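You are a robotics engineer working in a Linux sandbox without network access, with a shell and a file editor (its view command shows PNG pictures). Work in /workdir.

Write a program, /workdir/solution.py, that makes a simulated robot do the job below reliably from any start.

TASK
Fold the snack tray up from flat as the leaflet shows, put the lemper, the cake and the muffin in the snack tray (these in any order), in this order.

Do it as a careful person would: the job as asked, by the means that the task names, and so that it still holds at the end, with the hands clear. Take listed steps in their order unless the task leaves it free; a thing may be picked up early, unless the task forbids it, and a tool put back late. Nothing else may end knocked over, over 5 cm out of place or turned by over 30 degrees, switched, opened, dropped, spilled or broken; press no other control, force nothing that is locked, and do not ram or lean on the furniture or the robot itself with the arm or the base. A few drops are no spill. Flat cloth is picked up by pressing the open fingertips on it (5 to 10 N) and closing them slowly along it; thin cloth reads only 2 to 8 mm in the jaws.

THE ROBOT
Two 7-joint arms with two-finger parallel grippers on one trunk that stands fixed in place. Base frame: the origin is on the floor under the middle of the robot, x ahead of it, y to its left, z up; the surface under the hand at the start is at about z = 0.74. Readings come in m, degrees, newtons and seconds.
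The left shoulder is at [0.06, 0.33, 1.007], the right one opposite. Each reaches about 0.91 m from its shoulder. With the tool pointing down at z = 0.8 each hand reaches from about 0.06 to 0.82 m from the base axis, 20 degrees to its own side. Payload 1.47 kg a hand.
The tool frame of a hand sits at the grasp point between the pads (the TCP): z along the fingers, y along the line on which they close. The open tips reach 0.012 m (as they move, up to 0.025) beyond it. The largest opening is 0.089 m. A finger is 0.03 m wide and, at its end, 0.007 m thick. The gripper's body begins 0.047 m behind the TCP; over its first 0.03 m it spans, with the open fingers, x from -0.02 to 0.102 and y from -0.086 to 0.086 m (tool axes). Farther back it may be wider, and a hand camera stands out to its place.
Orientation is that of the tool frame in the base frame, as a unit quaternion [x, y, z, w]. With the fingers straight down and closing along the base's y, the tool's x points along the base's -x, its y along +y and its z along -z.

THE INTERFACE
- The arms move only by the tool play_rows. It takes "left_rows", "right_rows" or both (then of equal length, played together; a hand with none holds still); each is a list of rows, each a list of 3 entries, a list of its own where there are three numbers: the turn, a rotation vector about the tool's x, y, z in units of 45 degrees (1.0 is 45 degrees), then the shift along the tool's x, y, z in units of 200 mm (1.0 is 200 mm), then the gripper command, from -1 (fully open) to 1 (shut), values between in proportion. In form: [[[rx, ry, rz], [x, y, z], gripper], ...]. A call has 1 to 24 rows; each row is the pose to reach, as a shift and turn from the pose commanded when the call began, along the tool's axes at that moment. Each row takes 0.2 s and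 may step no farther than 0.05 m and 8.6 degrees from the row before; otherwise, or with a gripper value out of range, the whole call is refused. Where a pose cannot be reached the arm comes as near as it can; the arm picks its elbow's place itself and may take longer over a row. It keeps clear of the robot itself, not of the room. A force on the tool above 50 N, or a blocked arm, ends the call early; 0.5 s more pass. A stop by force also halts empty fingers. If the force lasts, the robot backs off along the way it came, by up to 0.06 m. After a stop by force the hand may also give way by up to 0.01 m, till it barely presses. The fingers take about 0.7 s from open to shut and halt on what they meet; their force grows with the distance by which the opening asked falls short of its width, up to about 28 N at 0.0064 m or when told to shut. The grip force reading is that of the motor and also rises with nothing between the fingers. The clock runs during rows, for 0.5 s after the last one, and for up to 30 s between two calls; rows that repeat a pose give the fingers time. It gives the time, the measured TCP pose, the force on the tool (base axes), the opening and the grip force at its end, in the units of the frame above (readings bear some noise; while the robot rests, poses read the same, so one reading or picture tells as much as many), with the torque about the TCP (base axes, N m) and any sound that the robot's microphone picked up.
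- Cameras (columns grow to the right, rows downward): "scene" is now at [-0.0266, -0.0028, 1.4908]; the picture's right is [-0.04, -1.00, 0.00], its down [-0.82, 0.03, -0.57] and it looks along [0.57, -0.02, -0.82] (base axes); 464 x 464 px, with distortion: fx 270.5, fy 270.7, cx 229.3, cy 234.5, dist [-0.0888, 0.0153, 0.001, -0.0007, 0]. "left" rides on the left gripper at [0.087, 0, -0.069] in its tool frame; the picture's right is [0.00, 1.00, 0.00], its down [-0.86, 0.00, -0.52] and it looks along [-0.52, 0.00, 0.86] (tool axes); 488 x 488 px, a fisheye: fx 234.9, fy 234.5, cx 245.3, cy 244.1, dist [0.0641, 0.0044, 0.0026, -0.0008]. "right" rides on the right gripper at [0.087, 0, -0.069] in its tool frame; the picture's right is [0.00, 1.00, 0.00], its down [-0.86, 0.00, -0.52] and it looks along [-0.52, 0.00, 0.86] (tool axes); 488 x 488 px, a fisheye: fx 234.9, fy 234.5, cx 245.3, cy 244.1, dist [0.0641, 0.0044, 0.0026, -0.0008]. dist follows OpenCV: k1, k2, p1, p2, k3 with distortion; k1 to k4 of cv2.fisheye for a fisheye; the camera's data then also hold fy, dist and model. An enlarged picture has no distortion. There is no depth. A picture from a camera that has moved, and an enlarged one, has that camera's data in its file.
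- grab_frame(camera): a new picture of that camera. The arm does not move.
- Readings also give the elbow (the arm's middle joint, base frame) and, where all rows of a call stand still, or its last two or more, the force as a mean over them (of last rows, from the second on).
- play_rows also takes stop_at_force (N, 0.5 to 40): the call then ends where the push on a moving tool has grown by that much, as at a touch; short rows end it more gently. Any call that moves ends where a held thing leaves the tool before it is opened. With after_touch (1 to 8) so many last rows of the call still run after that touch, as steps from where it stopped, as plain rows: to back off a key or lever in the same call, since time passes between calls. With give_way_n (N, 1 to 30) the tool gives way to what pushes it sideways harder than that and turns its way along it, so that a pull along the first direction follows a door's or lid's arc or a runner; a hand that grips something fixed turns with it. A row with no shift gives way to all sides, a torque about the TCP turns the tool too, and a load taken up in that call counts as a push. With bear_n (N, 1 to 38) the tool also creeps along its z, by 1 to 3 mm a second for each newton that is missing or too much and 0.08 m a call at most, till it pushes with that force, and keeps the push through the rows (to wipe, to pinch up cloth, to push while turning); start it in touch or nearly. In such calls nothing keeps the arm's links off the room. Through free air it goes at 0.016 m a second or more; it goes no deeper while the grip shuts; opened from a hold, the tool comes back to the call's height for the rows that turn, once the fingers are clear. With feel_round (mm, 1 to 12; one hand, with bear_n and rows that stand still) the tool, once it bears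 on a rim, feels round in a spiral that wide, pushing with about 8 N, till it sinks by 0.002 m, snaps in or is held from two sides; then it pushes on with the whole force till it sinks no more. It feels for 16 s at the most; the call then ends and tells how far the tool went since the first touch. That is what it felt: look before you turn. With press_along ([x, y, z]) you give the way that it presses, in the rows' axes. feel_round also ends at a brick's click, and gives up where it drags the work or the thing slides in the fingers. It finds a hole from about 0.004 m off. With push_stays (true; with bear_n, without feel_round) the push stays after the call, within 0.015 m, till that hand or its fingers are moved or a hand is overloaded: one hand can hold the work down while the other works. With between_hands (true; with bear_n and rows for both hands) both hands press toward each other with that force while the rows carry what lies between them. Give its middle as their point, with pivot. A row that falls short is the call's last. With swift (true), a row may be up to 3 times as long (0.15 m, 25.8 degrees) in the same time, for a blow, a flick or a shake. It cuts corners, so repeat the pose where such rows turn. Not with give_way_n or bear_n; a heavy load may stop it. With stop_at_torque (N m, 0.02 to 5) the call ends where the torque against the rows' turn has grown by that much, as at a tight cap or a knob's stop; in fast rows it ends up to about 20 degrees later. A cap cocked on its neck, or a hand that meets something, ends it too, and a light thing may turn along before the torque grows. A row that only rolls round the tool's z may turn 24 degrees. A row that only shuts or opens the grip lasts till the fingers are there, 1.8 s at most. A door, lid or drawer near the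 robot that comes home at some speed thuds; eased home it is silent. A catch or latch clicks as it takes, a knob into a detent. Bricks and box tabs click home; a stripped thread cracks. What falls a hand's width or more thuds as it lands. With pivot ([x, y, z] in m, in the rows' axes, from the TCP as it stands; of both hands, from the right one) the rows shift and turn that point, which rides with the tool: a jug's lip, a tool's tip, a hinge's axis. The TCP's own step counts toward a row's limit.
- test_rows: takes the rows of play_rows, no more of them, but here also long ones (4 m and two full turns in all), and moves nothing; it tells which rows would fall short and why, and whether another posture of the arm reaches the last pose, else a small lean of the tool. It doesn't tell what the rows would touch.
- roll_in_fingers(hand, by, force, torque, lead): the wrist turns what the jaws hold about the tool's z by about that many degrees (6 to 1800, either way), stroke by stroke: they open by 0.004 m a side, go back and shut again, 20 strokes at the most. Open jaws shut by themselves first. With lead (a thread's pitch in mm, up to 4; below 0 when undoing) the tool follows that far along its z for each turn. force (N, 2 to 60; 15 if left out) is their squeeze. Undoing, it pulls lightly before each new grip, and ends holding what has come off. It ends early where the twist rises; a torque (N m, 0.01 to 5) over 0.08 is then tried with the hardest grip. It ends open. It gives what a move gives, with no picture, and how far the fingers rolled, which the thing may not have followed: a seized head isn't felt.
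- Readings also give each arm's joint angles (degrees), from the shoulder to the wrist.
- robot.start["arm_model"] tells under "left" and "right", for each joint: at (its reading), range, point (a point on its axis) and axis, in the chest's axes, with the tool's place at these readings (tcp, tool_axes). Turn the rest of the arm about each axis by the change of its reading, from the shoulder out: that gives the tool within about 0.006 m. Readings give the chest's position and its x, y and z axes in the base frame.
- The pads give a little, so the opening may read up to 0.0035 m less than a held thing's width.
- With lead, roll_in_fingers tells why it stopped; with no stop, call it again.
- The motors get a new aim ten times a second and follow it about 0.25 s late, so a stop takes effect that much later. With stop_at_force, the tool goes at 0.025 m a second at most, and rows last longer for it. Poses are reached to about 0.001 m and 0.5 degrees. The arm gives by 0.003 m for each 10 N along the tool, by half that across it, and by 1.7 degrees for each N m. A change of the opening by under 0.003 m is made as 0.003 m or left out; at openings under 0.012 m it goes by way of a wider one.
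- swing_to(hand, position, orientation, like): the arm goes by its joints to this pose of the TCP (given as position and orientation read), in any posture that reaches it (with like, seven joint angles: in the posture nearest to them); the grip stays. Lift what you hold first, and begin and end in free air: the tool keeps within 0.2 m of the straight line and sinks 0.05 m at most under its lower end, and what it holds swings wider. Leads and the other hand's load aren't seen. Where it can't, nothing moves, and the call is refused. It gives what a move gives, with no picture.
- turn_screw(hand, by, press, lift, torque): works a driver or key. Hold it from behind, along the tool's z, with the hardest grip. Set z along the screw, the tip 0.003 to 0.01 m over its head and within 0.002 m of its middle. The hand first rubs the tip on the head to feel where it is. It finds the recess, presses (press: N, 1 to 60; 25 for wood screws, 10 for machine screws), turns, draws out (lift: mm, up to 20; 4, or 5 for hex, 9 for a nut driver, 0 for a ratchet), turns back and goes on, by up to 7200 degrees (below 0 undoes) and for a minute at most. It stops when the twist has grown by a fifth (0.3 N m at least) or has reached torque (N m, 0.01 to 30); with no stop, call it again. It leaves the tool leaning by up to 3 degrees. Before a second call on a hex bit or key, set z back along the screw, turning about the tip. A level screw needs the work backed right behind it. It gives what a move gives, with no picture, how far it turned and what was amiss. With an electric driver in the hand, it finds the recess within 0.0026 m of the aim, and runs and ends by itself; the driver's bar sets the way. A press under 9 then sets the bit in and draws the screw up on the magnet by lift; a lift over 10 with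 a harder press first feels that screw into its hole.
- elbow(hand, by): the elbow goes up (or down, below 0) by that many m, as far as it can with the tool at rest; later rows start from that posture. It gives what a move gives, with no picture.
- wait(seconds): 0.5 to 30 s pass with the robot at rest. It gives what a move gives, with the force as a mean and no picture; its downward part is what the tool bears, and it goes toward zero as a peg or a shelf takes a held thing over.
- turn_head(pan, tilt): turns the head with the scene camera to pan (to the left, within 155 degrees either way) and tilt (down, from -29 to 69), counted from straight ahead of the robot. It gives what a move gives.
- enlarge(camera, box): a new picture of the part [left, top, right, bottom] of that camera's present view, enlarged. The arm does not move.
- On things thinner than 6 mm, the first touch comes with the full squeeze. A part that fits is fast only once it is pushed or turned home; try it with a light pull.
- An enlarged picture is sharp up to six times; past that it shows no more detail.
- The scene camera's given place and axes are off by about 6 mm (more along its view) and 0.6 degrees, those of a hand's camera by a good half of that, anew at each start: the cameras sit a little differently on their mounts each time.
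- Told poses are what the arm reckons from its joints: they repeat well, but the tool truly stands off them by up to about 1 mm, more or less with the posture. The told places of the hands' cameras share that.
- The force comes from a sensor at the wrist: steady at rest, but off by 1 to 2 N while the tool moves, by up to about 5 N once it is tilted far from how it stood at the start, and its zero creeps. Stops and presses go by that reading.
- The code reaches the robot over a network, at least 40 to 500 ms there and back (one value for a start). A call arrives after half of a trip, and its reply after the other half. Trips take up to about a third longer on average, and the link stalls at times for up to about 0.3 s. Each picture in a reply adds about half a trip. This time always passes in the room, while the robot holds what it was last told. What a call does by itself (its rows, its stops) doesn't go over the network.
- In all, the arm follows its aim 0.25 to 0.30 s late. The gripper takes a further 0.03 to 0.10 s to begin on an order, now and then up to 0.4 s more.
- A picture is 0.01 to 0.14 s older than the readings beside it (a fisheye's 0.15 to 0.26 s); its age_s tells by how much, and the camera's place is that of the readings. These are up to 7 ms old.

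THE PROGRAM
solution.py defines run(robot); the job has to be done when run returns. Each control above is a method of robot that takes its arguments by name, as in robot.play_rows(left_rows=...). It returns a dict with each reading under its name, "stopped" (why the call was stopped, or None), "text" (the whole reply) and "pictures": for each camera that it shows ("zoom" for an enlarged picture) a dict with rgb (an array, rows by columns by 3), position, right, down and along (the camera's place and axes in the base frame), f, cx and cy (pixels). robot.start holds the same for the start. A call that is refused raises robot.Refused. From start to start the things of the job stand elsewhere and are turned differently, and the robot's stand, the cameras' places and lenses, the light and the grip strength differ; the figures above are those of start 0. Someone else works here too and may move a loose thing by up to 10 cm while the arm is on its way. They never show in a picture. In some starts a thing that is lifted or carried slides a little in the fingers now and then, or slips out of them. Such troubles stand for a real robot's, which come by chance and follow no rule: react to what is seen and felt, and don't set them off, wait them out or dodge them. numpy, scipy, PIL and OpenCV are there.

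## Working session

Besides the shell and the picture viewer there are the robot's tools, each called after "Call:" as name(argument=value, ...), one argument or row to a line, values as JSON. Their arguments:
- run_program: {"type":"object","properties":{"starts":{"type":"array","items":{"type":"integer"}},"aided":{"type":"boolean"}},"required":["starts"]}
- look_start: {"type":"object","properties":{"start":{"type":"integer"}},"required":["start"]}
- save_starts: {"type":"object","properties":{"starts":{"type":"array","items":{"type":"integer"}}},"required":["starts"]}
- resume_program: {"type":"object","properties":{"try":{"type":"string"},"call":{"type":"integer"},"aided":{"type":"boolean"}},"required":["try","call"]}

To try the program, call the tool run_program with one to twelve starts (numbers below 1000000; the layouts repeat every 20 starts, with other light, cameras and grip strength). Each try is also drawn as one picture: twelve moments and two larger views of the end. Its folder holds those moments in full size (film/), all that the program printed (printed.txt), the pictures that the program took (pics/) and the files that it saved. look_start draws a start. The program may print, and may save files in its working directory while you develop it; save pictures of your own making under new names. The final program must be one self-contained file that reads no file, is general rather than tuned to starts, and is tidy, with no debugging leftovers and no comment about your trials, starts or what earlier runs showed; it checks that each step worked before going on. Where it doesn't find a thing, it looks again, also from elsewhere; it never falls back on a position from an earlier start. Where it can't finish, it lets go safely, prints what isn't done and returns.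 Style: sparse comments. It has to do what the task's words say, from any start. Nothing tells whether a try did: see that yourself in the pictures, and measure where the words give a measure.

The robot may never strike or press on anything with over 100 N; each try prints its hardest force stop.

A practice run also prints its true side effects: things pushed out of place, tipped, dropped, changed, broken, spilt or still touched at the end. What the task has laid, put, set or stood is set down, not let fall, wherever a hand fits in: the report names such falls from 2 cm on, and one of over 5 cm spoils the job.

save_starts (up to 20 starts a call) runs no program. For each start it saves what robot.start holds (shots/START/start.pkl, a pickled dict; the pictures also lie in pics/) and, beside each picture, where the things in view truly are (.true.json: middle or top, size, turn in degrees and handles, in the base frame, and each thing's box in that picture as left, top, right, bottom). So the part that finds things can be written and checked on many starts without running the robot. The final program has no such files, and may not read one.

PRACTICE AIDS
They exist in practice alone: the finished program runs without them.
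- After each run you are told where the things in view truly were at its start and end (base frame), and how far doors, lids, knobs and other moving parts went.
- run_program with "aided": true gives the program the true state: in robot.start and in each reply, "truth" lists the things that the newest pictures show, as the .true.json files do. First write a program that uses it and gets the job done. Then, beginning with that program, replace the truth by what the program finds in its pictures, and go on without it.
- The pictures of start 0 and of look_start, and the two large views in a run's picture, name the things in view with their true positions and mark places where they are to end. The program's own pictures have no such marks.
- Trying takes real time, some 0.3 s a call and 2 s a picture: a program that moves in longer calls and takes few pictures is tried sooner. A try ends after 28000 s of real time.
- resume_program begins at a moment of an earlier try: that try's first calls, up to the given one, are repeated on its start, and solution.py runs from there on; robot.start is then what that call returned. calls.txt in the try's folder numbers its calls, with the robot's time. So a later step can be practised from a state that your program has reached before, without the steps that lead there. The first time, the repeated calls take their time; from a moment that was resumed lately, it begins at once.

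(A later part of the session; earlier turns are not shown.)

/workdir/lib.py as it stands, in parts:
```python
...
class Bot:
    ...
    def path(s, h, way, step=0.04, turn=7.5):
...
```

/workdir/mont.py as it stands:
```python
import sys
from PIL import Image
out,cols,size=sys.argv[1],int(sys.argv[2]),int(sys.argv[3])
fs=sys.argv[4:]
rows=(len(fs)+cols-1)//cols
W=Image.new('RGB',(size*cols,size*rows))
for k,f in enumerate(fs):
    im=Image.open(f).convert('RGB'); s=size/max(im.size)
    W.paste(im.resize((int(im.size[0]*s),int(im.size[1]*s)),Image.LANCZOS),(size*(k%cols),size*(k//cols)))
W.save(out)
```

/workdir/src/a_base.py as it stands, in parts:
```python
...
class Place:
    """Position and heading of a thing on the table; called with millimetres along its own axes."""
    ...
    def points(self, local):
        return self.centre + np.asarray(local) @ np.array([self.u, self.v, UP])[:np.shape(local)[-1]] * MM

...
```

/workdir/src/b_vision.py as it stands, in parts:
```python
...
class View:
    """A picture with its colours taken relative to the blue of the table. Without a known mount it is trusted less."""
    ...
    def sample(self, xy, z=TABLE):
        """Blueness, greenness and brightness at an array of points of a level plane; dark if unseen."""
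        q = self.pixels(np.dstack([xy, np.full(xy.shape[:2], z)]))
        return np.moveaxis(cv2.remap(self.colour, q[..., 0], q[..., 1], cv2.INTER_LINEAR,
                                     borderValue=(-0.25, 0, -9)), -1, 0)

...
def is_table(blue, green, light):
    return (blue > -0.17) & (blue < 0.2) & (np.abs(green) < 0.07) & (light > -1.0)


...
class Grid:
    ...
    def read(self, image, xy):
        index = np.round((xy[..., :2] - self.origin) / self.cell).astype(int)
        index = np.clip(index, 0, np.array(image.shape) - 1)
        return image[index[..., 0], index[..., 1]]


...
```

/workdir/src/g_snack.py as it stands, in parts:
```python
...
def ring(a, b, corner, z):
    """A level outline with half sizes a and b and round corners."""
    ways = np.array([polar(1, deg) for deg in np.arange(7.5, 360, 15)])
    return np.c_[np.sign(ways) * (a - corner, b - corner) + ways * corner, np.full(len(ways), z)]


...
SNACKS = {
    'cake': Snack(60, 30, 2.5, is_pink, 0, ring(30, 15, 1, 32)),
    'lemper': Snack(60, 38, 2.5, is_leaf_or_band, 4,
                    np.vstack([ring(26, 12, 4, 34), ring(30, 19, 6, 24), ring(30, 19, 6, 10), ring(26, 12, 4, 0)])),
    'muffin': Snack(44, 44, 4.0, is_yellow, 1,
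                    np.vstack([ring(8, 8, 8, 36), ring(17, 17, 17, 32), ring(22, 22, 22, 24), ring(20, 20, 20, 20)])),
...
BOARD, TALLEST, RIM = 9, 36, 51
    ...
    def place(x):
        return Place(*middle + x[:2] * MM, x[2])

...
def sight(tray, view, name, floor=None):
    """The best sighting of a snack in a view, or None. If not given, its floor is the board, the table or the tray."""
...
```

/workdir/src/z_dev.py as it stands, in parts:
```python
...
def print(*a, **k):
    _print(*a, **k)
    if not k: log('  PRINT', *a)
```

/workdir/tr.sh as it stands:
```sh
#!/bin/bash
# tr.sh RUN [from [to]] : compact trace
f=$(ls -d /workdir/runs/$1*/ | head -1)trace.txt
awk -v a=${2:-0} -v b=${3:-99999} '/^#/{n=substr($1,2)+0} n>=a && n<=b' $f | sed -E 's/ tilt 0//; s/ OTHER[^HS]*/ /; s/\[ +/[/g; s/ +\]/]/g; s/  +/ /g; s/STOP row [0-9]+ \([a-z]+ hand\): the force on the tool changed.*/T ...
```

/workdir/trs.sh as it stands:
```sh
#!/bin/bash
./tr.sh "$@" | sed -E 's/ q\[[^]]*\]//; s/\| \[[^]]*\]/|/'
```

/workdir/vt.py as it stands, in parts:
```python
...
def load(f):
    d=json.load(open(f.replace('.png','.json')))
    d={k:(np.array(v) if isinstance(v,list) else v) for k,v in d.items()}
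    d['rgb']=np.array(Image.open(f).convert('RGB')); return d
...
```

Call:
resume_program(
  try="065_start41",
  call=302,
  aided=true,
)

```text
start 41: the program ran to its end; ended at 987 s after 241 calls; force stops 0; side effects: none; picture: runs/066_start41/film.png
truly, at the start (base frame, m): snack tray middle [0.442, 0.268, 0.741], turned -75.0 degrees; lemper middle [0.334, -0.109, 0.766], turned 10.0 degrees; snack tray inside top [0.446, 0.269, 0.743], turned -75.0 degrees; cake middle [0.41, -0.092, 0.765], turned -75.0 degrees; muffin middle [0.485, -0.076, 0.767], turned -78.0 degrees; snack tray back wall middle [0.52, 0.288, 0.741], turned to -0.0 degrees (shut 90.0, open 0.0); snack tray front wall middle [0.364, 0.247, 0.741], turned to -0.0 degrees (shut 90.0, open 0.0); snack tray left outer wall middle [0.411, 0.386, 0.741], turned to 0.0 degrees (shut 90.0, open 0.0); cake board middle [0.41, -0.092, 0.744], turned -78.0 degrees; snack tray left back ear middle [0.488, 0.403, 0.741], turned to 0.0 degrees (shut 90.0, open 0.0); snack tray left wall top middle [0.404, 0.413, 0.741], turned to -0.0 degrees (shut 90.0, open 0.0); snack tray right outer wall middle [0.473, 0.149, 0.741], turned to 0.0 degrees (shut 90.0, open 0.0); snack tray left front ear middle [0.335, 0.363, 0.741], turned to -0.0 degrees (shut 90.0, open 0.0); snack tray right back ear middle [0.549, 0.172, 0.741], turned to -0.0 degrees (shut 90.0, open 0.0); tray leaflet middle [0.657, 0.426, 0.873], turned -85.0 degrees; snack tray right front ear middle [0.395, 0.132, 0.741], turned to 0.0 degrees (shut 90.0, open 0.0)
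truly, at the end (base frame, m): snack tray middle [0.429, 0.168, 0.741], turned -84.0 degrees; lemper middle [0.426, 0.203, 0.76], turned 6.0 degrees; snack tray inside top [0.433, 0.168, 0.743], turned -84.0 degrees; cake middle [0.426, 0.157, 0.759], turned -174.0 degrees; muffin middle [0.435, 0.105, 0.761], turned 33.0 degrees; snack tray right wall top middle [0.438, 0.073, 0.79], turned to 85.8 degrees (shut 90.0, open 0.0); snack tray right inner wall middle [0.438, 0.077, 0.766], turned to 93.4 degrees (shut 90.0, open 0.0); snack tray right outer wall middle [0.438, 0.07, 0.766], turned to 89.4 degrees (shut 90.0, open 0.0); snack tray back wall middle [0.485, 0.173, 0.766], turned to 89.4 degrees (shut 90.0, open 0.0); snack tray front wall middle [0.372, 0.162, 0.766], turned to 89.4 degrees (shut 90.0, open 0.0); snack tray left wall top middle [0.419, 0.262, 0.79], turned to 90.0 degrees (shut 90.0, open 0.0); snack tray left inner wall middle [0.419, 0.259, 0.766], turned to 89.2 degrees (shut 90.0, open 0.0); snack tray left outer wall middle [0.419, 0.266, 0.766], turned to 89.4 degrees (shut 90.0, open 0.0); cake board middle [0.41, -0.092, 0.744], turned -78.0 degrees; tray leaflet middle [0.657, 0.426, 0.873], turned -85.0 degrees
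truly, parts that move: snack tray back wall turns from 90 (shut) to 0 (open) degrees: -0 at the start, -0 to 161.1 on the way, 89.4 at the end; snack tray front wall turns from 90 (shut) to 0 (open) degrees: -0 at the start, -0 to 161.4 on the way, 89.4 at the end; snack tray left outer wall turns from 90 (shut) to 0 (open) degrees: 0 at the start, 0 to 90.4 on the way, 89.4 at the end; snack tray left back ear turns from 90 (shut) to 0 (open) degrees: 0 at the start, -78.9 to 154.1 on the way, 89.5 at the end; snack tray left wall top turns from 90 (shut) to 0 (open) degrees: -0 at the start, -0 to 99.3 on the way, 90 at the end; snack tray right outer wall turns from 90 (shut) to 0 (open) degrees: 0 at the start, 0 to 90.5 on the way, 89.4 at the end; snack tray left front ear turns from 90 (shut) to 0 (open) degrees: -0 at the start, -78.9 to 159.8 on the way, 89.5 at the end; snack tray right back ear turns from 90 (shut) to 0 (open) degrees: -0 at the start, -78.9 to 156.3 on the way, 89.5 at the end
Trying again: the cake slipped out of the fingers.
Trying again: the lemper slipped out of the fingers.
Trying again: the muffin slipped out of the fingers.
Trying again: a finger met something beside the muffin.
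Trying again: a finger met something beside the muffin.
[]
```

```bash
cd /workdir && ./trs.sh 066_start41 | grep -v "FIT\|rise\|turn_for" | cut -c1-210 | sed 's/work\.//; s/_fill\.fill\.//'; grep -o "muf\[[^]]*\]y[-0-9]*t[0-9.]*" runs/066_start41/trace.txt | uniq
```

```text
#1 606.3 aside L [275. 20. 145.7] w35.2 F[0.8,0.2,-0.8] | cak[410,-92,25]y-75t0 lem[334,-109,26]y10t0 muf[485,-76,27]y-78t0
#3 610.5 look_in_tray.travel R [-40.5 -1. 120.3] w60.0 F[0.7,-0.5,0.1] | cak[410,-92,25]y-75t0 lem[334,-109,26]y10t0 muf[485,-76,27]y-78t0
 SIGHT @5 cak f9 m0.80 err [-0.7 15.8] 3
 SIGHT @5 muf f9 m0.95 err [-0.7 5.8] 0
#6 615.1 search.travel R [-323.7 -37.9 178.2] w60.0 F[0.4,-0.1,-0.1] | cak[410,-92,25]y-75t0 lem[334,-109,26]y10t0 muf[485,-76,27]y-78t0
 SIGHT @8 cak f9 m0.91 err [1.6 -1.8] 1
 SIGHT @8 muf f9 m0.95 err [-1.5 -1.1] 0
#9 618.6 search.travel R [-439.8 96.3 180.] w60.0 F[1.1,0.3,0.1] | cak[410,-92,25]y-75t0 lem[334,-109,26]y10t0 muf[485,-76,27]y-78t0
 SIGHT @11 cak f9 m0.94 err [-2.3 -4.6] 1
 SIGHT @11 lem f9 m0.80 err [-1. -3.2] 4
 SIGHT @11 muf f9 m0.95 err [-4.1 -2.3] 0
#14 626.2 transfer.pick.travel R [-260.9 48.6 55.3] w44.0 F[0.6,0.2,0.0] | cak[410,-92,25]y-75t0 lem[334,-109,26]y10t0 muf[485,-76,27]y-78t0
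 SIGHT @16 cak f9 m0.94 err [-0.2 2.5] 1
 SIGHT @16 lem f9 m0.89 err [3.5 1.5] 1
 SIGHT @16 muf f9 m0.96 err [-1.6 0.5] 0
#17 629.2 transfer.pick.travel R [-253.4 45.8 54.9] w44.0 F[0.8,0.2,-0.4] | cak[410,-92,25]y-75t0 lem[334,-109,26]y10t0 muf[485,-76,27]y-78t0
 SIGHT @19 cak f9 m0.94 err [-0.6 3.2] 0
 SIGHT @19 lem f9 m0.90 err [3.4 2.3] 1
 SIGHT @19 muf f9 m0.96 err [-2. 1.] 0
#20 632.1 transfer.pick R [-253.5 47.1 54.] w44.0 F[1.2,0.1,-0.1] | cak[410,-92,25]y-75t0 lem[334,-109,26]y10t0 muf[485,-76,27]y-78t0
#21 637.6 transfer.pick R [-253.7 46.3 13.5] w44.0 F[0.5,0.2,0.0] | cak[410,-92,25]y-75t0 lem[334,-109,26]y10t0 muf[485,-76,27]y-78t0
 SIGHT @23 cak f9 m0.90 err [-1.6 5.9] 0 inhand [3.2 -0.3]
#24 641.5 transfer.pick R [-253. 46.9 13.8] w28.0 F[0.9,0.3,0.1] | cak[410,-92,25]y-75t0 lem[334,-109,26]y10t0 muf[485,-76,27]y-78t0
#25 643.1 transfer R [-253.8 46.3 24.2] w28.0 F[0.8,-0.1,-0.6] | cak[410,-92,35]y-75t0 lem[334,-109,26]y10t0 muf[485,-76,27]y-78t0
#26 644.8 transfer.carry R [-253.9 46.8 71.7] w28.0 F[0.6,0.3,-0.9] | cak[410,-93,83]y-75t0 lem[334,-109,26]y10t0 muf[485,-76,27]y-78t0
 COVER @28 cake 0.85
#29 647.3 transfer.holding R [-254. 46.9 71.4] w28.0 F[0.6,0.3,-0.6] | cak[410,-93,83]y-75t0 lem[334,-109,26]y10t0 muf[485,-76,27]y-78t0
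#30 648.9 transfer.holding.grip R [-254. 47. 72.3] w39.7 F[0.5,0.1,-0.2] | cak[409,-93,25]y-75t0 lem[334,-109,26]y10t0 muf[485,-76,27]y-78t0
#31 650.4 transfer.holding.grip R [-254. 46.9 71.4] w28.0 F[0.7,0.1,-0.2] | cak[409,-93,25]y-75t0 lem[334,-109,26]y10t0 muf[485,-76,27]y-78t0
LET GO cake
#32 655.4 transfer.carry R [-10. 1. 73.3] w27.5 F[0.8,-0.1,-0.1] | cak[409,-93,25]y-75t0 lem[334,-109,26]y10t0 muf[485,-76,27]y-78t0
 COVER @34 cake 0.00
 COVER @36 cake 0.00
 COVER @38 cake 0.00
 PRINT Trying again: the cake slipped out of the fingers.
#40 663.4 back_off.aside R [-265.2 76.6 144.4] w27.5 F[0.6,-0.1,0.3] | cak[409,-93,25]y-75t0 lem[334,-109,26]y10t0 muf[485,-76,27]y-78t0
#41 665.7 look_in_tray.travel R [-0.8 41. 119.3] w59.5 F[0.8,-0.4,0.0] | cak[409,-93,25]y-75t0 lem[334,-109,26]y10t0 muf[485,-76,27]y-78t0
 SIGHT @43 lem f9 m0.84 err [1.5 6.4] 5
#46 673.3 search.travel R [-323.9 -37.5 179.3] w60.0 F[1.0,0.3,0.0] | cak[409,-93,25]y-75t0 lem[334,-109,26]y10t0 muf[485,-76,27]y-78t0
 SIGHT @48 cak f9 m0.90 err [1.7 -1.6] 2
 SIGHT @48 muf f9 m0.97 err [-1.8 -1.] 0
#51 680.7 transfer.pick.travel R [-258.7 122.3 54.8] w51.5 F[0.6,-0.1,0.3] | cak[409,-93,25]y-75t0 lem[334,-109,26]y10t0 muf[485,-76,27]y-78t0
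 SIGHT @53 cak f9 m0.95 err [-4.2 2.7] 2
 SIGHT @53 lem f9 m0.93 err [0.3 1.3] -0
 SIGHT @53 muf f9 m0.96 err [-4.9 1.2] 0
#54 683.6 transfer.pick R [-264.5 122.2 54.9] w51.5 F[0.5,0.0,0.1] | cak[409,-93,25]y-75t0 lem[334,-109,26]y10t0 muf[485,-76,27]y-78t0
#55 689.1 transfer.pick R [-264.3 122.2 13.8] w51.5 F[0.8,-0.1,0.2] | cak[409,-93,25]y-75t0 lem[334,-109,26]y10t0 muf[485,-76,27]y-78t0
 SIGHT @57 lem f9 m0.88 err [0.2 5.5] 2 inhand [4.1 -0.3]
#58 692.8 transfer.pick R [-264.1 123. 14.2] w36.8 F[0.8,0.0,0.0] | cak[409,-93,25]y-75t0 lem[334,-108,27]y10t0 muf[485,-76,27]y-78t0
#59 694.3 transfer R [-264.2 123.4 23.7] w36.8 F[1.0,0.2,-0.7] | cak[409,-93,25]y-75t0 lem[334,-109,37]y10t0 muf[485,-76,27]y-78t0
#60 695.9 transfer.carry R [-264.5 123.6 72.5] w36.8 F[0.7,0.0,-0.4] | cak[409,-93,25]y-75t0 lem[334,-109,85]y10t0 muf[485,-76,27]y-78t0
 COVER @62 lemper 0.64
#63 700.4 transfer.holding R [-145. 69.5 71.8] w36.8 F[0.9,0.0,-0.3] | cak[409,-93,25]y-75t0 lem[375,16,85]y10t0 muf[485,-76,27]y-78t0
#64 701.9 transfer.holding.grip R [-145.3 69.5 72.6] w47.2 F[0.7,0.2,0.3] | cak[409,-93,25]y-75t0 lem[376,15,17]y10t0 muf[485,-76,27]y-78t0
#65 703.5 transfer.holding.grip R [-145.3 69.5 71.3] w35.2 F[0.6,0.1,0.3] | cak[409,-93,25]y-75t0 lem[376,15,17]y10t0 muf[485,-76,27]y-78t0
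LET GO lemper
#66 707.1 transfer.carry R [-9.1 3.1 70.8] w35.2 F[0.8,0.0,0.0] | cak[409,-93,25]y-75t0 lem[376,15,17]y10t0 muf[485,-76,27]y-78t0
 COVER @68 lemper 0.00
 COVER @70 lemper 0.00
 COVER @72 lemper 0.00
 PRINT Trying again: the lemper slipped out of the fingers.
#74 715.8 back_off.aside R [-262.5 77.1 146.] w35.2 F[0.9,0.1,0.2] | cak[409,-93,25]y-75t0 lem[376,15,17]y10t0 muf[485,-76,27]y-78t0
#75 718.8 look_in_tray.travel R [0.3 41.7 119.5] w60.5 F[0.7,0.0,-0.2] | cak[409,-93,25]y-75t0 lem[376,15,17]y10t0 muf[485,-76,27]y-78t0
 SIGHT @77 lem f9 m0.82 err [3.9 11.5] 9
#80 728.0 search.travel R [-324. -37.2 179.] w60.5 F[0.7,0.0,-0.3] | cak[409,-93,25]y-75t0 lem[376,15,17]y10t0 muf[485,-76,27]y-78t0
 SIGHT @82 cak f9 m0.92 err [1.8 -1.4] 1
 SIGHT @82 lem f0 m0.83 err [0.9 -3.6] -3
 SIGHT @82 muf f9 m0.95 err [-1.7 -0.8] 0
#85 736.2 transfer.pick.travel R [-258.7 45.3 54.9] w44.5 F[1.2,0.1,0.0] | cak[409,-93,25]y-75t0 lem[376,15,17]y10t0 muf[485,-76,27]y-78t0
 SIGHT @87 cak f9 m0.94 err [-0.6 2.8] 0
 SIGHT @87 muf f9 m0.96 err [-1.9 0.7] 0
#88 739.0 transfer.pick R [-254.9 48.1 55.] w44.5 F[1.0,0.2,0.0] | cak[409,-93,25]y-75t0 lem[376,15,17]y10t0 muf[485,-76,27]y-78t0
#89 744.5 transfer.pick R [-254.5 47.9 14.2] w44.5 F[1.1,0.1,-0.3] | cak[409,-93,25]y-75t0 lem[376,15,17]y10t0 muf[485,-76,27]y-78t0
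 SIGHT @91 cak f9 m0.90 err [-1.4 6.] 0 inhand [3.3 0.5]
#92 748.5 transfer.pick R [-255.1 46.7 14.1] w28.0 F[1.1,-0.3,0.1] | cak[410,-93,25]y-74t0 lem[376,15,17]y10t0 muf[485,-76,27]y-78t0
#93 750.0 transfer R [-255.1 47.3 24.2] w28.0 F[1.1,-0.2,-1.2] | cak[409,-93,35]y-74t0 lem[376,15,17]y10t0 muf[485,-76,27]y-78t0
#94 751.6 transfer.carry R [-255.2 47.6 72.9] w28.0 F[1.0,0.2,-0.9] | cak[409,-93,84]y-74t0 lem[376,15,17]y10t0 muf[485,-76,27]y-78t0
 COVER @96 cake 0.84
#97 758.1 transfer.carry R [-8.8 2.5 72.1] w28.0 F[1.3,0.0,-0.8] | cak[425,159,83]y-174t0 lem[376,15,17]y10t0 muf[485,-76,27]y-78t0
 COVER @99 cake 0.89
#100 761.1 transfer.carry R [-10.6 2.6 71.8] w28.0 F[1.0,-0.2,-0.8] | cak[425,157,83]y-174t0 lem[376,15,17]y10t0 muf[485,-76,27]y-78t0
#101 766.7 transfer.set_down R [-10.2 1.8 24.6] w28.0 F[1.0,-0.2,-0.8] | cak[426,157,35]y-174t0 lem[376,15,17]y10t0 muf[485,-76,27]y-78t0
#102 770.8 transfer.set_down R [-9.9 1.9 7.9] w28.0 F[1.2,0.2,0.0] | cak[426,157,19]y-174t0 lem[376,15,17]y10t0 muf[485,-76,27]y-78t0 TOUCH
#103 772.4 transfer.set_down R [-10.2 2.9 8.1] w36.8 F[0.9,0.1,-0.2] | cak[426,157,19]y-174t0 lem[376,15,17]y10t0 muf[485,-76,27]y-78t0
#104 774.6 transfer.set_down R [-11.2 3.2 61.2] w36.8 F[0.9,-0.2,-0.4] | cak[426,157,19]y-174t0 lem[376,15,17]y10t0 muf[485,-76,27]y-78t0
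#107 778.0 look_in_tray.travel R [-1.7 42.5 118.6] w60.0 F[0.9,0.1,-0.3] | cak[426,157,19]y-174t0 lem[376,15,17]y10t0 muf[485,-76,27]y-78t0
 SIGHT @109 cak f3 m0.95 err [-2.5 0.8] 0
 SIGHT @109 lem f9 m0.82 err [4. 10.9] 9
#110 782.6 transfer.pick.travel R [-247.8 -28.3 54.5] w56.8 F[1.0,-0.2,-0.2] | cak[426,157,19]y-174t0 lem[376,15,17]y10t0 muf[424,-64,27]y-79t0
 SIGHT @112 cak f3 m0.70 err [2.4 -11.4] 11
 SIGHT @112 muf f9 m0.95 err [1.2 -0.4] 0
#113 786.1 transfer.pick.travel R [-230.3 27.8 54.1] w56.8 F[0.8,0.0,0.0] | cak[426,157,19]y-174t0 lem[376,15,17]y10t0 muf[424,-64,27]y-79t0
 SIGHT @115 cak f3 m0.76 err [-1.1 -10.] 2
 SIGHT @115 muf f9 m0.96 err [-1.2 0.3] 0
#116 788.9 transfer.pick R [-230.2 30. 55.6] w56.8 F[1.0,0.2,-0.1] | cak[426,157,19]y-174t0 lem[376,15,17]y10t0 muf[424,-64,27]y-79t0
#117 794.4 transfer.pick R [-230.6 30.7 13.4] w56.8 F[0.7,0.2,-0.2] | cak[426,157,19]y-174t0 lem[376,15,17]y10t0 muf[424,-64,27]y-79t0
 SIGHT @119 muf f9 m0.95 err [1.2 -0.5] 0 inhand [2.5 -0.5]
#120 798.1 transfer.pick R [-229.4 30.1 13.6] w41.3 F[1.0,0.2,0.4] | cak[426,157,19]y-174t0 lem[376,15,17]y10t0 muf[424,-64,27]y-78t0
#121 799.7 transfer R [-229.6 30.8 23.7] w41.3 F[0.7,0.2,-0.7] | cak[426,157,19]y-174t0 lem[376,15,17]y10t0 muf[424,-64,37]y-78t0
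#122 801.2 transfer.carry R [-229.9 30.5 72.] w41.3 F[1.1,0.0,-0.4] | cak[426,157,19]y-174t0 lem[376,15,17]y10t0 muf[424,-64,85]y-78t0
 COVER @124 muffin 0.77
#125 804.7 transfer.holding R [-160.8 22.4 72.1] w41.3 F[0.8,0.2,-0.2] | cak[426,157,19]y-174t0 lem[376,15,17]y10t0 muf[425,5,85]y-78t0
#126 806.3 transfer.holding.grip R [-160.8 22.5 73.4] w51.5 F[0.9,0.0,0.0] | cak[426,157,19]y-174t0 lem[376,15,17]y10t0 muf[425,5,18]y-78t0
#127 807.9 transfer.holding.grip R [-160.8 22.5 71.9] w39.7 F[0.9,0.1,0.0] | cak[426,157,19]y-174t0 lem[376,15,17]y10t0 muf[425,5,18]y-78t0
LET GO muffin
#128 811.8 transfer.carry R [-52.5 3. 72.] w39.7 F[0.9,0.1,-0.2] | cak[426,157,19]y-174t0 lem[376,15,17]y10t0 muf[425,5,18]y-78t0
 COVER @130 muffin 0.24
 COVER @132 muffin 0.24
 COVER @134 muffin 0.24
 PRINT Trying again: the muffin slipped out of the fingers.
#136 819.7 back_off.aside R [-265.4 75.4 145.2] w39.7 F[0.8,0.4,-0.1] | cak[426,157,19]y-174t0 lem[376,15,17]y10t0 muf[425,5,18]y-78t0
#137 822.5 look_in_tray.travel R [-41.5 2.4 120.2] w59.5 F[0.9,0.0,-0.6] | cak[426,157,19]y-174t0 lem[376,15,17]y10t0 muf[425,5,18]y-78t0
 SIGHT @139 cak f3 m0.95 err [0.1 0.2] 1
 SIGHT @139 muf f9 m0.91 err [0.4 11.8] 0
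#140 827.9 search.travel R [-322.3 -38.4 178.5] w59.5 F[0.6,0.0,-0.1] | cak[426,157,19]y-174t0 lem[376,15,17]y10t0 muf[425,5,18]y-78t0
 SIGHT @142 cak f3 m0.81 err [-0.7 -8.8] -0
 SIGHT @142 lem f0 m0.80 err [0.3 -3.5] -3
 SIGHT @142 muf f9 m0.95 err [2.8 -7.4] 0
#143 831.9 transfer.pick.travel R [-168.2 18.9 55.4] w55.7 F[1.2,0.4,-0.3] | cak[426,157,19]y-174t0 lem[376,15,17]y10t0 muf[425,5,18]y-78t0
 SIGHT @145 cak f3 m0.89 err [0. -6.9] -2
 SIGHT @145 muf f0 m0.95 err [-2.2 -0.3] 0
#146 835.0 transfer.pick.travel R [-162.4 23. 58.9] w52.5 F[0.8,0.3,-0.4] | cak[426,157,19]y-174t0 lem[376,15,17]y10t0 muf[425,5,18]y-78t0
 SIGHT @148 cak f3 m0.90 err [-0.7 -6.7] -2
 SIGHT @148 muf f0 m0.95 err [-2.3 -0.8] 0
#149 837.9 transfer.pick R [-162.6 23.2 60.] w52.5 F[1.1,0.0,-0.2] | cak[426,157,19]y-174t0 lem[376,15,17]y10t0 muf[425,5,18]y-78t0
#150 843.6 transfer.pick R [-161.9 23.6 15.4] w52.5 F[1.2,0.2,-0.4] | cak[426,157,19]y-174t0 lem[376,15,17]y10t0 muf[425,5,18]y-78t0
#151 845.2 transfer.pick R [-161.8 23.6 9.5] w52.5 F[0.9,0.4,-0.1] | cak[426,157,19]y-174t0 lem[376,15,17]y10t0 muf[425,5,18]y-78t0 TOUCH
 PRINT Trying again: a finger met something beside the muffin.
#155 850.5 back_off.aside R [-264.7 77.5 148.] w52.5 F[0.9,0.3,0.0] | cak[426,157,19]y-174t0 lem[376,15,17]y10t0 muf[425,5,18]y-78t0
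#156 853.4 look_in_tray.travel R [-1.8 39.1 119.2] w59.5 F[0.8,0.3,-0.1] | cak[426,157,19]y-174t0 lem[376,15,17]y10t0 muf[425,5,18]y-78t0
 SIGHT @158 cak f3 m0.95 err [-2.4 0.9] 1
 SIGHT @158 lem f9 m0.80 err [3. 9.8] 5
 SIGHT @158 muf f9 m0.93 err [0.4 10.6] 0
#159 858.1 transfer.pick.travel R [-150.6 19.2 58.5] w53.6 F[1.0,0.3,-0.2] | cak[426,157,19]y-174t0 lem[376,15,17]y10t0 muf[425,5,18]y-78t0
 SIGHT @161 cak f3 m0.91 err [-0.3 -5.9] -2
 SIGHT @161 lem f9 m0.65 err [7.4 3.] -25
 SIGHT @161 muf f0 m0.95 err [-1.7 -0.2] 0
#162 861.2 transfer.pick.travel R [-161.1 23. 59.2] w50.4 F[0.8,-0.1,0.0] | cak[426,157,19]y-174t0 lem[376,15,17]y10t0 muf[425,5,18]y-78t0
 SIGHT @164 cak f3 m0.90 err [-0.9 -6.1] -1
 SIGHT @164 muf f0 m0.94 err [-2.5 -0.6] 0
#165 864.0 transfer.pick R [-162.5 22.8 58.2] w50.4 F[0.6,-0.1,-0.3] | cak[426,157,19]y-174t0 lem[376,15,17]y10t0 muf[425,5,18]y-78t0
#166 869.5 transfer.pick R [-161.9 23.4 13.9] w50.4 F[0.8,0.3,-0.3] | cak[426,157,19]y-174t0 lem[376,15,17]y10t0 muf[425,5,18]y-78t0
#167 871.1 transfer.pick R [-162.5 23.3 9.3] w50.4 F[0.9,0.0,0.1] | cak[426,157,19]y-174t0 lem[376,15,17]y10t0 muf[425,5,18]y-78t0 TOUCH
 PRINT Trying again: a finger met something beside the muffin.
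#171 876.4 back_off.aside R [-263.7 77.2 147.4] w50.4 F[1.1,0.4,-0.1] | cak[426,157,19]y-174t0 lem[376,15,17]y10t0 muf[425,5,18]y-78t0
#172 878.5 look_in_tray.travel R [0.2 41.9 118.4] w59.5 F[1.1,0.3,-0.1] | cak[426,157,19]y-174t0 lem[376,15,17]y10t0 muf[425,5,18]y-78t0
 SIGHT @174 cak f3 m0.95 err [-2.8 1.2] 0
 SIGHT @174 lem f9 m0.82 err [2.8 11.] 5
 SIGHT @174 muf f9 m0.93 err [-0.2 11.] 0
#175 882.5 transfer.pick.travel R [-151. 19.8 59.4] w53.6 F[0.8,0.2,-0.5] | cak[426,157,19]y-174t0 lem[376,15,17]y10t0 muf[425,5,18]y-78t0
 SIGHT @177 cak f3 m0.91 err [-0.4 -5.8] -1
 SIGHT @177 lem f9 m0.66 err [7.4 3.1] -25
 SIGHT @177 muf f0 m0.94 err [-2.4 -0.1] 0
#178 885.6 transfer.pick.travel R [-161.1 23.7 59.2] w50.4 F[0.8,0.4,-0.2] | cak[426,157,19]y-174t0 lem[376,15,17]y10t0 muf[425,5,18]y-78t0
 SIGHT @180 cak f3 m0.89 err [-0.2 -6.8] -1
 SIGHT @180 muf f0 m0.95 err [-1.6 -0.7] 0
#181 889.3 transfer.pick.travel R [-162.4 22.4 58.9] w50.4 F[1.0,0.4,-0.4] | cak[426,157,19]y-174t0 lem[376,15,17]y10t0 muf[425,5,18]y-78t0
 SIGHT @183 cak f3 m0.84 err [-0.9 -6.3] -0
 SIGHT @183 lem f0 m0.71 err [0.6 1.8] 7
 SIGHT @183 muf f9 m0.90 err [3.6 -1.1] 0
#184 892.2 transfer.pick R [-163.3 17.4 58.3] w53.6 F[1.2,0.1,-0.2] | cak[426,157,19]y-174t0 lem[376,15,17]y10t0 muf[425,5,18]y-78t0
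#185 897.7 transfer.pick R [-163. 17.4 15.7] w53.6 F[1.3,0.0,-0.4] | cak[426,157,19]y-174t0 lem[376,15,17]y10t0 muf[425,5,18]y-78t0
#186 898.7 transfer.pick R [-163.2 17.7 13.5] w53.6 F[0.8,0.1,-0.3] | cak[426,157,19]y-174t0 lem[376,15,17]y10t0 muf[425,5,18]y-78t0
 SIGHT @188 muf f9 m0.78 err [11.4 -3.4] 0 inhand [8.1 0.2]
#189 902.4 transfer.pick R [-163.1 17.5 14.1] w40.8 F[0.7,0.3,-0.5] | cak[426,157,19]y-174t0 lem[376,15,17]y10t0 muf[425,5,19]y-78t0
#190 904.0 transfer R [-163.2 17.6 24.1] w40.8 F[1.0,0.1,-0.4] | cak[426,157,19]y-174t0 lem[376,15,17]y10t0 muf[425,5,29]y-78t0
#191 905.8 transfer.carry R [-163.4 17.9 72.] w40.8 F[1.0,0.2,-0.6] | cak[426,157,19]y-174t0 lem[376,15,17]y10t0 muf[425,4,77]y-78t0
 COVER @193 muffin 0.56
#194 911.1 transfer.carry R [-60.1 3.3 73.5] w40.8 F[0.7,0.1,-0.6] | cak[426,157,19]y-174t0 lem[376,15,17]y10t0 muf[433,104,78]y33t0
 COVER @196 muffin 0.57
#197 913.8 transfer.carry R [-60.1 0.9 72.3] w40.8 F[0.9,0.0,-0.5] | cak[426,157,19]y-174t0 lem[376,15,17]y10t0 muf[435,104,77]y33t0
#198 919.4 transfer.set_down R [-60.1 1.1 23.4] w40.8 F[0.9,0.4,-0.4] | cak[426,157,19]y-174t0 lem[376,15,17]y10t0 muf[435,104,28]y33t0
#199 921.8 transfer.set_down R [-59.7 0.7 15.5] w40.8 F[1.0,-0.1,-0.1] | cak[426,157,19]y-174t0 lem[376,15,17]y10t0 muf[435,105,21]y33t0 TOUCH
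#200 923.4 transfer.set_down R [-60.6 0.8 16.] w51.2 F[0.6,0.3,-0.1] | cak[426,157,19]y-174t0 lem[376,15,17]y10t0 muf[435,105,21]y33t0
#201 925.4 transfer.set_down R [-60.6 0.6 61.8] w51.2 F[1.0,0.3,-0.6] | cak[426,157,19]y-174t0 lem[376,15,17]y10t0 muf[435,105,21]y33t0
#204 929.2 look_in_tray.travel R [-41.6 1. 119.5] w60.5 F[0.9,0.5,-0.4] | cak[426,157,19]y-174t0 lem[376,15,17]y10t0 muf[435,105,21]y33t0
 SIGHT @206 cak f3 m0.95 err [-0.2 -0.1] 0
 SIGHT @206 muf f3 m0.87 err [0.5 -2.7] 0
#207 933.0 transfer.pick.travel R [-136.9 64.3 59.2] w51.2 F[1.1,0.3,-0.3] | cak[426,157,19]y-174t0 lem[376,15,17]y10t0 muf[435,105,21]y33t0
 SIGHT @209 lem f9 m0.88 err [-2.4 8.9] 5
 SIGHT @209 muf f3 m0.94 err [-0.4 -2.] 0
#210 935.9 transfer.pick R [-137.2 70.2 58.4] w51.2 F[0.9,0.3,-0.2] | cak[426,157,19]y-174t0 lem[376,15,17]y10t0 muf[435,105,21]y33t0
#211 941.5 transfer.pick R [-136.6 70.4 15.7] w51.2 F[0.9,0.3,0.0] | cak[426,157,19]y-174t0 lem[376,15,17]y10t0 muf[435,105,21]y33t0
#212 942.4 transfer.pick R [-136.6 70.2 14.1] w51.2 F[1.1,0.4,-0.4] | cak[426,157,19]y-174t0 lem[376,15,17]y10t0 muf[435,105,21]y33t0
 SIGHT @214 lem f9 m0.76 err [-1.6 11.6] 5 inhand [1.5 1.4]
#215 946.3 transfer.pick R [-137.5 70.1 13.6] w37.1 F[1.0,0.1,0.2] | cak[426,157,19]y-174t0 lem[376,16,17]y15t0 muf[435,105,21]y33t0
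#216 947.8 transfer R [-137.4 69.8 23.5] w37.1 F[1.0,-0.2,-0.7] | cak[426,157,19]y-174t0 lem[376,16,27]y15t0 muf[435,105,21]y33t0
#217 949.6 transfer.carry R [-137.9 70.7 72.] w37.1 F[0.9,0.3,-0.8] | cak[426,157,19]y-174t0 lem[375,15,76]y15t0 muf[435,105,21]y33t0
 COVER @219 lemper 0.55
#220 955.3 transfer.carry R [41.7 -0.2 71.4] w37.1 F[0.9,0.4,-0.8] | cak[426,157,19]y-174t0 lem[426,201,75]y6t0 muf[435,105,21]y33t0
 COVER @222 lemper 0.57
#223 958.1 transfer.carry R [41.2 -0.8 72.2] w37.1 F[1.1,0.2,-1.0] | cak[426,157,19]y-174t0 lem[426,201,76]y6t0 muf[435,105,21]y33t0
#224 961.7 transfer.set_down R [41.1 -0.7 47.5] w37.1 F[1.3,-0.2,-0.7] | cak[426,157,18]y-174t0 lem[426,201,51]y5t1 muf[435,105,21]y33t0 TOUCH
#225 963.0 transfer.carry R [40.8 0.1 72.6] w37.1 F[1.0,0.4,-0.9] | cak[426,157,18]y-174t0 lem[426,200,77]y5t1 muf[435,105,21]y33t0
 COVER @227 lemper 0.57
#228 965.6 transfer.carry R [43.9 0.6 72.2] w37.1 F[1.0,0.2,-0.9] | cak[426,157,18]y-174t0 lem[425,203,76]y6t1 muf[435,105,21]y33t0
 COVER @230 lemper 0.56
#231 968.4 transfer.carry R [43.7 -1.1 72.4] w37.1 F[0.8,0.1,-0.8] | cak[426,157,18]y-174t0 lem[426,203,76]y5t1 muf[435,105,21]y33t0
#232 974.0 transfer.set_down R [43.6 -0.6 23.9] w37.1 F[0.9,0.2,-0.8] | cak[426,157,19]y-174t0 lem[426,203,28]y6t1 muf[435,105,21]y33t0
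#233 976.5 transfer.set_down R [43.8 -0.7 16.3] w37.1 F[0.8,0.1,0.0] | cak[426,157,19]y-174t0 lem[426,203,20]y6t0 muf[435,105,21]y33t0 TOUCH
#234 978.1 transfer.set_down R [42.9 -0.3 16.1] w44.8 F[1.0,0.1,-0.1] | cak[426,157,19]y-174t0 lem[426,203,20]y6t0 muf[435,105,21]y33t0
#235 980.2 transfer.set_down R [43.3 -0.1 61.1] w44.8 F[1.0,0.0,-0.6] | cak[426,157,19]y-174t0 lem[426,203,20]y6t0 muf[435,105,21]y33t0
#238 984.0 look_in_tray.travel R [-41.2 -0.1 119.9] w59.5 F[1.4,0.1,0.1] | cak[426,157,19]y-174t0 lem[426,203,20]y6t0 muf[435,105,21]y33t0
 SIGHT @240 cak f3 m0.94 err [0. 0.2] 1
 SIGHT @240 lem f3 m0.96 err [-0.3 -1.4] -1
 SIGHT @240 muf f3 m0.89 err [0.4 -3.1] 0
 PRINT []
muf[485, -76, 27]y-78t0
muf[424, -64, 27]y-79t0
muf[424, -64, 27]y-78t0
muf[424, -64, 37]y-78t0
muf[424, -64, 85]y-78t0
muf[425, 5, 85]y-78t0
muf[425, 5, 18]y-78t0
muf[425, 5, 19]y-78t0
muf[425, 5, 29]y-78t0
muf[425, 4, 77]y-78t0
muf[433, 104, 78]y33t0
muf[433, 103, 77]y33t0
muf[435, 104, 77]y33t0
muf[435, 104, 28]y33t0
muf[435, 105, 21]y33t0
```

View /workdir/runs/066_start41/film.png

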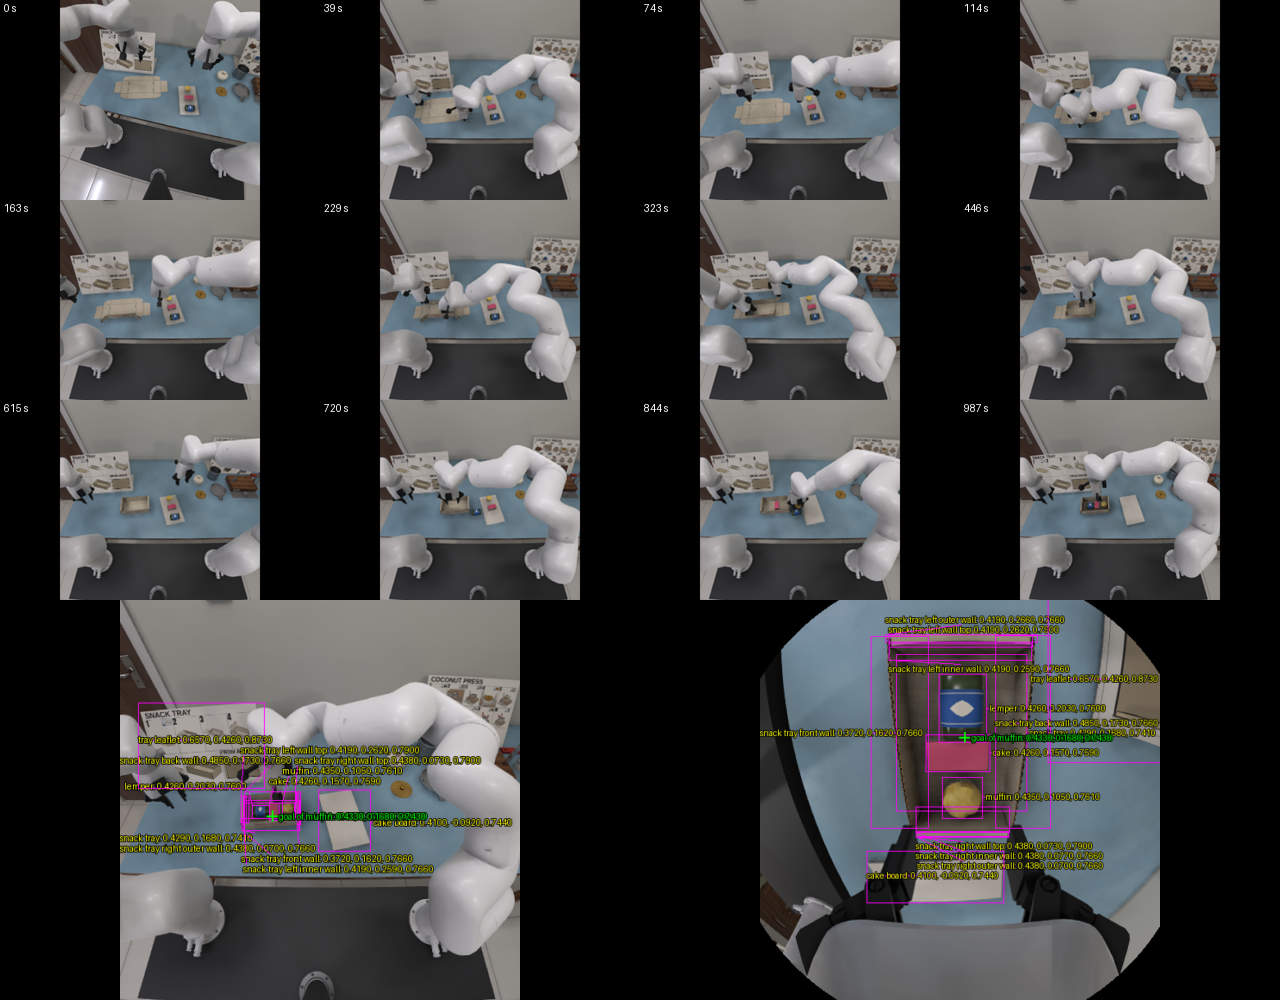

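```bash
cd /workdir && python3 mont.py v/drop066.png 3 420 runs/066_start41/see_{077,142,148,183,209,214}.jpg; cat vt.py | head -40; ls runs/066_start41/pics | head -8; ls runs/066_start41/pics | wc -l
```

```text
import json, glob, pickle, time, sys
from PIL import Image
for f in ('a_base','b_vision','c_room'):
    try: exec(open(f'/workdir/src/{f}.py').read())
    except FileNotFoundError: pass
np.set_printoptions(suppress=True, precision=4, linewidth=200)
def load(f):
    d=json.load(open(f.replace('.png','.json')))
    d={k:(np.array(v) if isinstance(v,list) else v) for k,v in d.items()}
    d['rgb']=np.array(Image.open(f).convert('RGB')); return d
def truth(s):
    T={}
    for f in glob.glob(f'/workdir/shots/{s}/pics/*.true.json'):
        for t in json.load(open(f))['things']: T[t['name']]=t
    return T
def draw(view,place,angles,scale=1.0):
    im=cv2.resize(view.pic['rgb'],None,fx=scale,fy=scale,interpolation=cv2.INTER_CUBIC)
    for c in panels(angles):
        n=len(c)//2; P=place.points((c[:n]+c[n:])/2)
        P=np.vstack([np.linspace(P[i],P[(i+1)%n],8) for i in range(n)])
        q=view.pixels(P); q=(q[q[:,0]>-90]+0.5)*scale-0.5
        if len(q): cv2.polylines(im,[np.round(q*16).astype(np.int32)],False,(255,0,0),1,cv2.LINE_AA,4)
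    return im
def sheet(ims,cols,out='/workdir/v/a.png'):
    ims=list(ims); ims+= [np.zeros_like(ims[0])]*(-len(ims)%cols)
    Image.fromarray(np.vstack([np.hstack(ims[i:i+cols]) for i in range(0,len(ims),cols)])).save(out)
350_left.json
350_left.png
355_right.json
355_right.png
359_right.json
359_right.png
362_right.json
362_right.png
110
```

View /workdir/v/drop066.png

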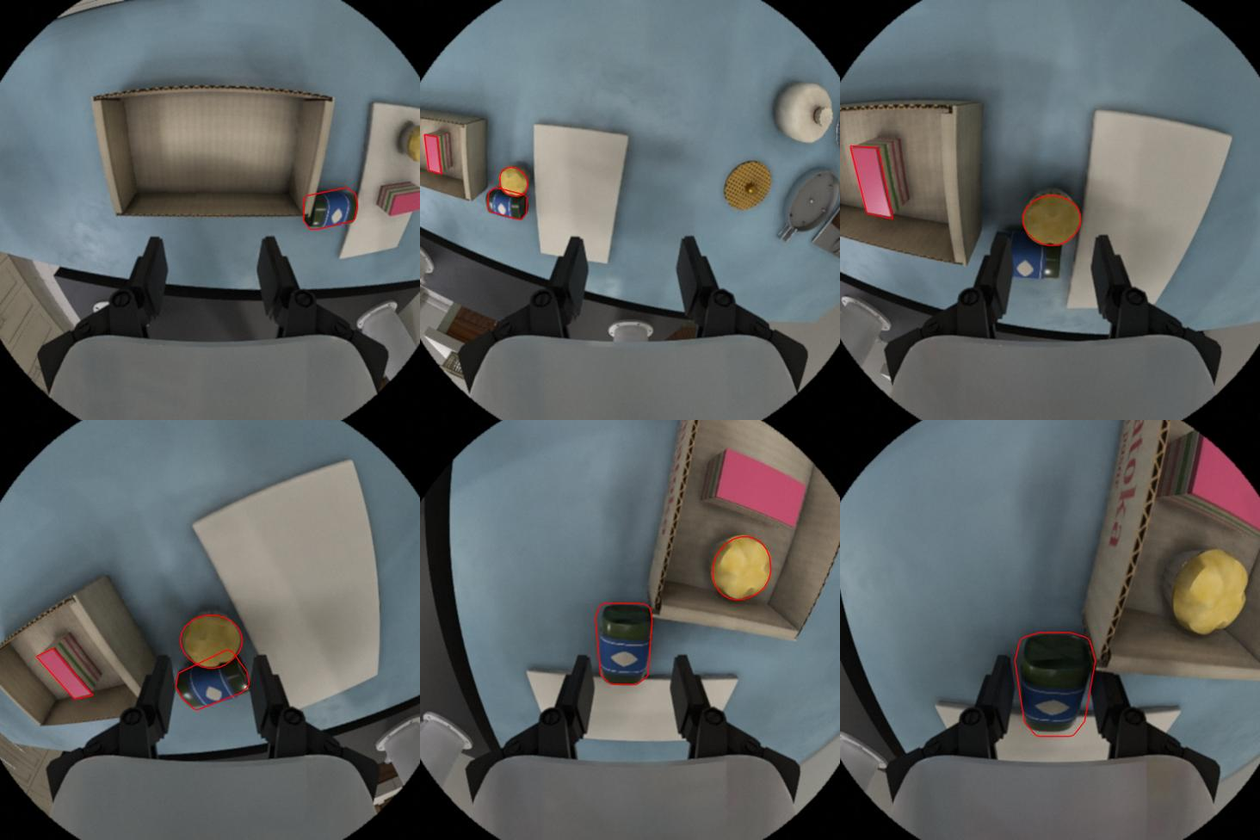

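```bash
cd /workdir && cat > t3.py <<'E'
exec(open('vt.py').read()); exec(open('src/g_snack.py').read())
import os
class T: place=Place(9,9,0)
def stats(f):
    view=View(load(f)); out=[]
    for name,snack in SNACKS.items():
        s=sight(T,view,name,BOARD)
        if s is None: continue
        around=s.place.points(ring(snack.length/2+5,snack.width/2+5,15,0))
        c=view.sample(around[None,:,:2]); t=is_table(*c); vis=(c[2]>-1.0)&~snack.colours(*c)
        out.append((name,s.place.centre[:2],t.mean(),t.sum()/max(vis.sum(),1),np.linalg.norm(view.position[:2]-s.place.centre[:2])))
    return out
print('066')
for f in sorted(glob.glob('runs/066_start41/pics/*_right.png')):
    for n,p,a,b,d in stats(f):
        if -0.02<p[1]<0.04: print(os.path.basename(f),n,p,f'{a:.2f} {b:.2f} {d:.2f}')
res=[]
for r in sorted(glob.glob('runs/065_*')):
    fs=sorted(glob.glob(r+'/pics/*_right.png'),key=lambda f:int(os.path.basename(f).split('_')[0]))[-32::2]
    for f in fs:
        for n,p,a,b,d in stats(f): res.append((b,a,n,f,d))
res.sort(reverse=True)
print(len(res))
for b,a,n,f,d in res[:30]: print(f'{b:.2f} {a:.2f} {n} {f} {d:.2f}')
E
time python3 t3.py
```

```text
066
421_right.png lemper [0.3893 0.0187] 0.54 0.54 0.19
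423_right.png lemper [0.3893 0.0187] 0.54 0.54 0.19
425_right.png lemper [0.3894 0.0189] 0.54 0.57 0.19
431_right.png lemper [0.3799 0.0265] 0.25 0.38 0.17
436_right.png lemper [0.3843 0.0074] 0.67 0.94 0.23
450_right.png lemper [0.3769 0.0127] 0.54 0.87 0.02
454_right.png lemper [0.3874 0.0212] 0.42 0.48 0.19
464_right.png lemper [0.38   0.0259] 0.25 0.35 0.17
486_right.png muffin [0.4255 0.0204] 0.12 0.14 0.18
488_right.png muffin [0.4256 0.0209] 0.21 0.28 0.18
490_right.png muffin [0.4255 0.0209] 0.04 0.05 0.18
495_right.png muffin [0.4254 0.0168] 0.21 0.26 0.20
498_right.png lemper [0.3838 0.0077] 0.50 0.71 0.23
498_right.png muffin [ 0.4278 -0.0024] 0.38 0.50 0.19
501_right.png muffin [0.4297 0.006 ] 0.46 0.73 0.08
504_right.png muffin [0.429  0.0063] 0.54 0.87 0.08
515_right.png lemper [0.379  0.0248] 0.00 0.00 0.18
515_right.png muffin [0.4254 0.0156] 0.42 0.62 0.16
518_right.png lemper [0.3834 0.018 ] 0.25 0.46 0.13
518_right.png muffin [0.4294 0.0076] 0.54 0.76 0.09
521_right.png muffin [0.4287 0.0063] 0.50 0.80 0.08
531_right.png lemper [0.3788 0.026 ] 0.00 0.00 0.18
531_right.png muffin [0.4248 0.016 ] 0.42 0.62 0.16
534_right.png lemper [0.3834 0.0181] 0.29 0.50 0.13
534_right.png muffin [0.4293 0.0076] 0.54 0.72 0.09
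537_right.png muffin [0.4295 0.0063] 0.50 0.75 0.08
541_right.png lemper [0.3849 0.0126] 0.50 0.67 0.13
541_right.png muffin [0.4286 0.0039] 0.33 0.50 0.08
546_right.png muffin [0.4364 0.0016] 0.29 0.47 0.08
567_right.png lemper [0.3736 0.0239] 0.42 0.62 0.09
573_right.png lemper [0.3744 0.0266] 0.33 0.57 0.09
247
1.00 1.00 muffin runs/065_start33/pics/394_right.png 0.31
1.00 0.54 muffin runs/065_start38/pics/400_right.png 0.17
1.00 0.50 muffin runs/065_start31/pics/428_right.png 0.15
0.95 0.79 muffin runs/065_start43/pics/437_right.png 0.27
0.91 0.88 muffin runs/065_start40/pics/407_right.png 0.24
0.65 0.62 muffin runs/065_start35/pics/415_right.png 0.26
0.17 0.08 cake runs/065_start42/pics/425_right.png 0.26
0.14 0.04 lemper runs/065_start32/pics/478_right.png 0.02
0.12 0.08 lemper runs/065_start42/pics/415_right.png 0.08
0.11 0.08 lemper runs/065_start36/pics/000_right.png 0.27
0.10 0.08 lemper runs/065_start38/pics/334_right.png 0.11
0.08 0.04 lemper runs/065_start32/pics/437_right.png 0.10
0.07 0.04 lemper runs/065_start39/pics/432_right.png 0.09
0.07 0.04 cake runs/065_start36/pics/355_right.png 0.32
0.06 0.04 lemper runs/065_start42/pics/376_right.png 0.23
0.06 0.04 lemper runs/065_start42/pics/289_right.png 0.21
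0.06 0.04 lemper runs/065_start37/pics/211_right.png 0.21
0.05 0.04 lemper runs/065_start41/pics/378_right.png 0.32
0.05 0.04 lemper runs/065_start40/pics/032_right.png 0.32
0.05 0.04 lemper runs/065_start39/pics/412_right.png 0.12
0.05 0.04 lemper runs/065_start37/pics/033_right.png 0.27
0.05 0.04 lemper runs/065_start33/pics/000_right.png 0.32
0.05 0.04 lemper runs/065_start40/pics/349_right.png 0.12
0.05 0.04 cake runs/065_start38/pics/211_right.png 0.27
0.05 0.04 lemper runs/065_start38/pics/343_right.png 0.11
0.04 0.04 lemper runs/065_start41/pics/360_right.png 0.20
0.00 0.00 muffin runs/065_start43/pics/451_right.png 0.10
0.00 0.00 muffin runs/065_start43/pics/428_right.png 0.08
0.00 0.00 muffin runs/065_start43/pics/382_right.png 0.12
0.00 0.00 muffin runs/065_start43/pics/373_right.png 0.12
real	0m38.853s
user	0m33.950s
sys	0m6.235s
```

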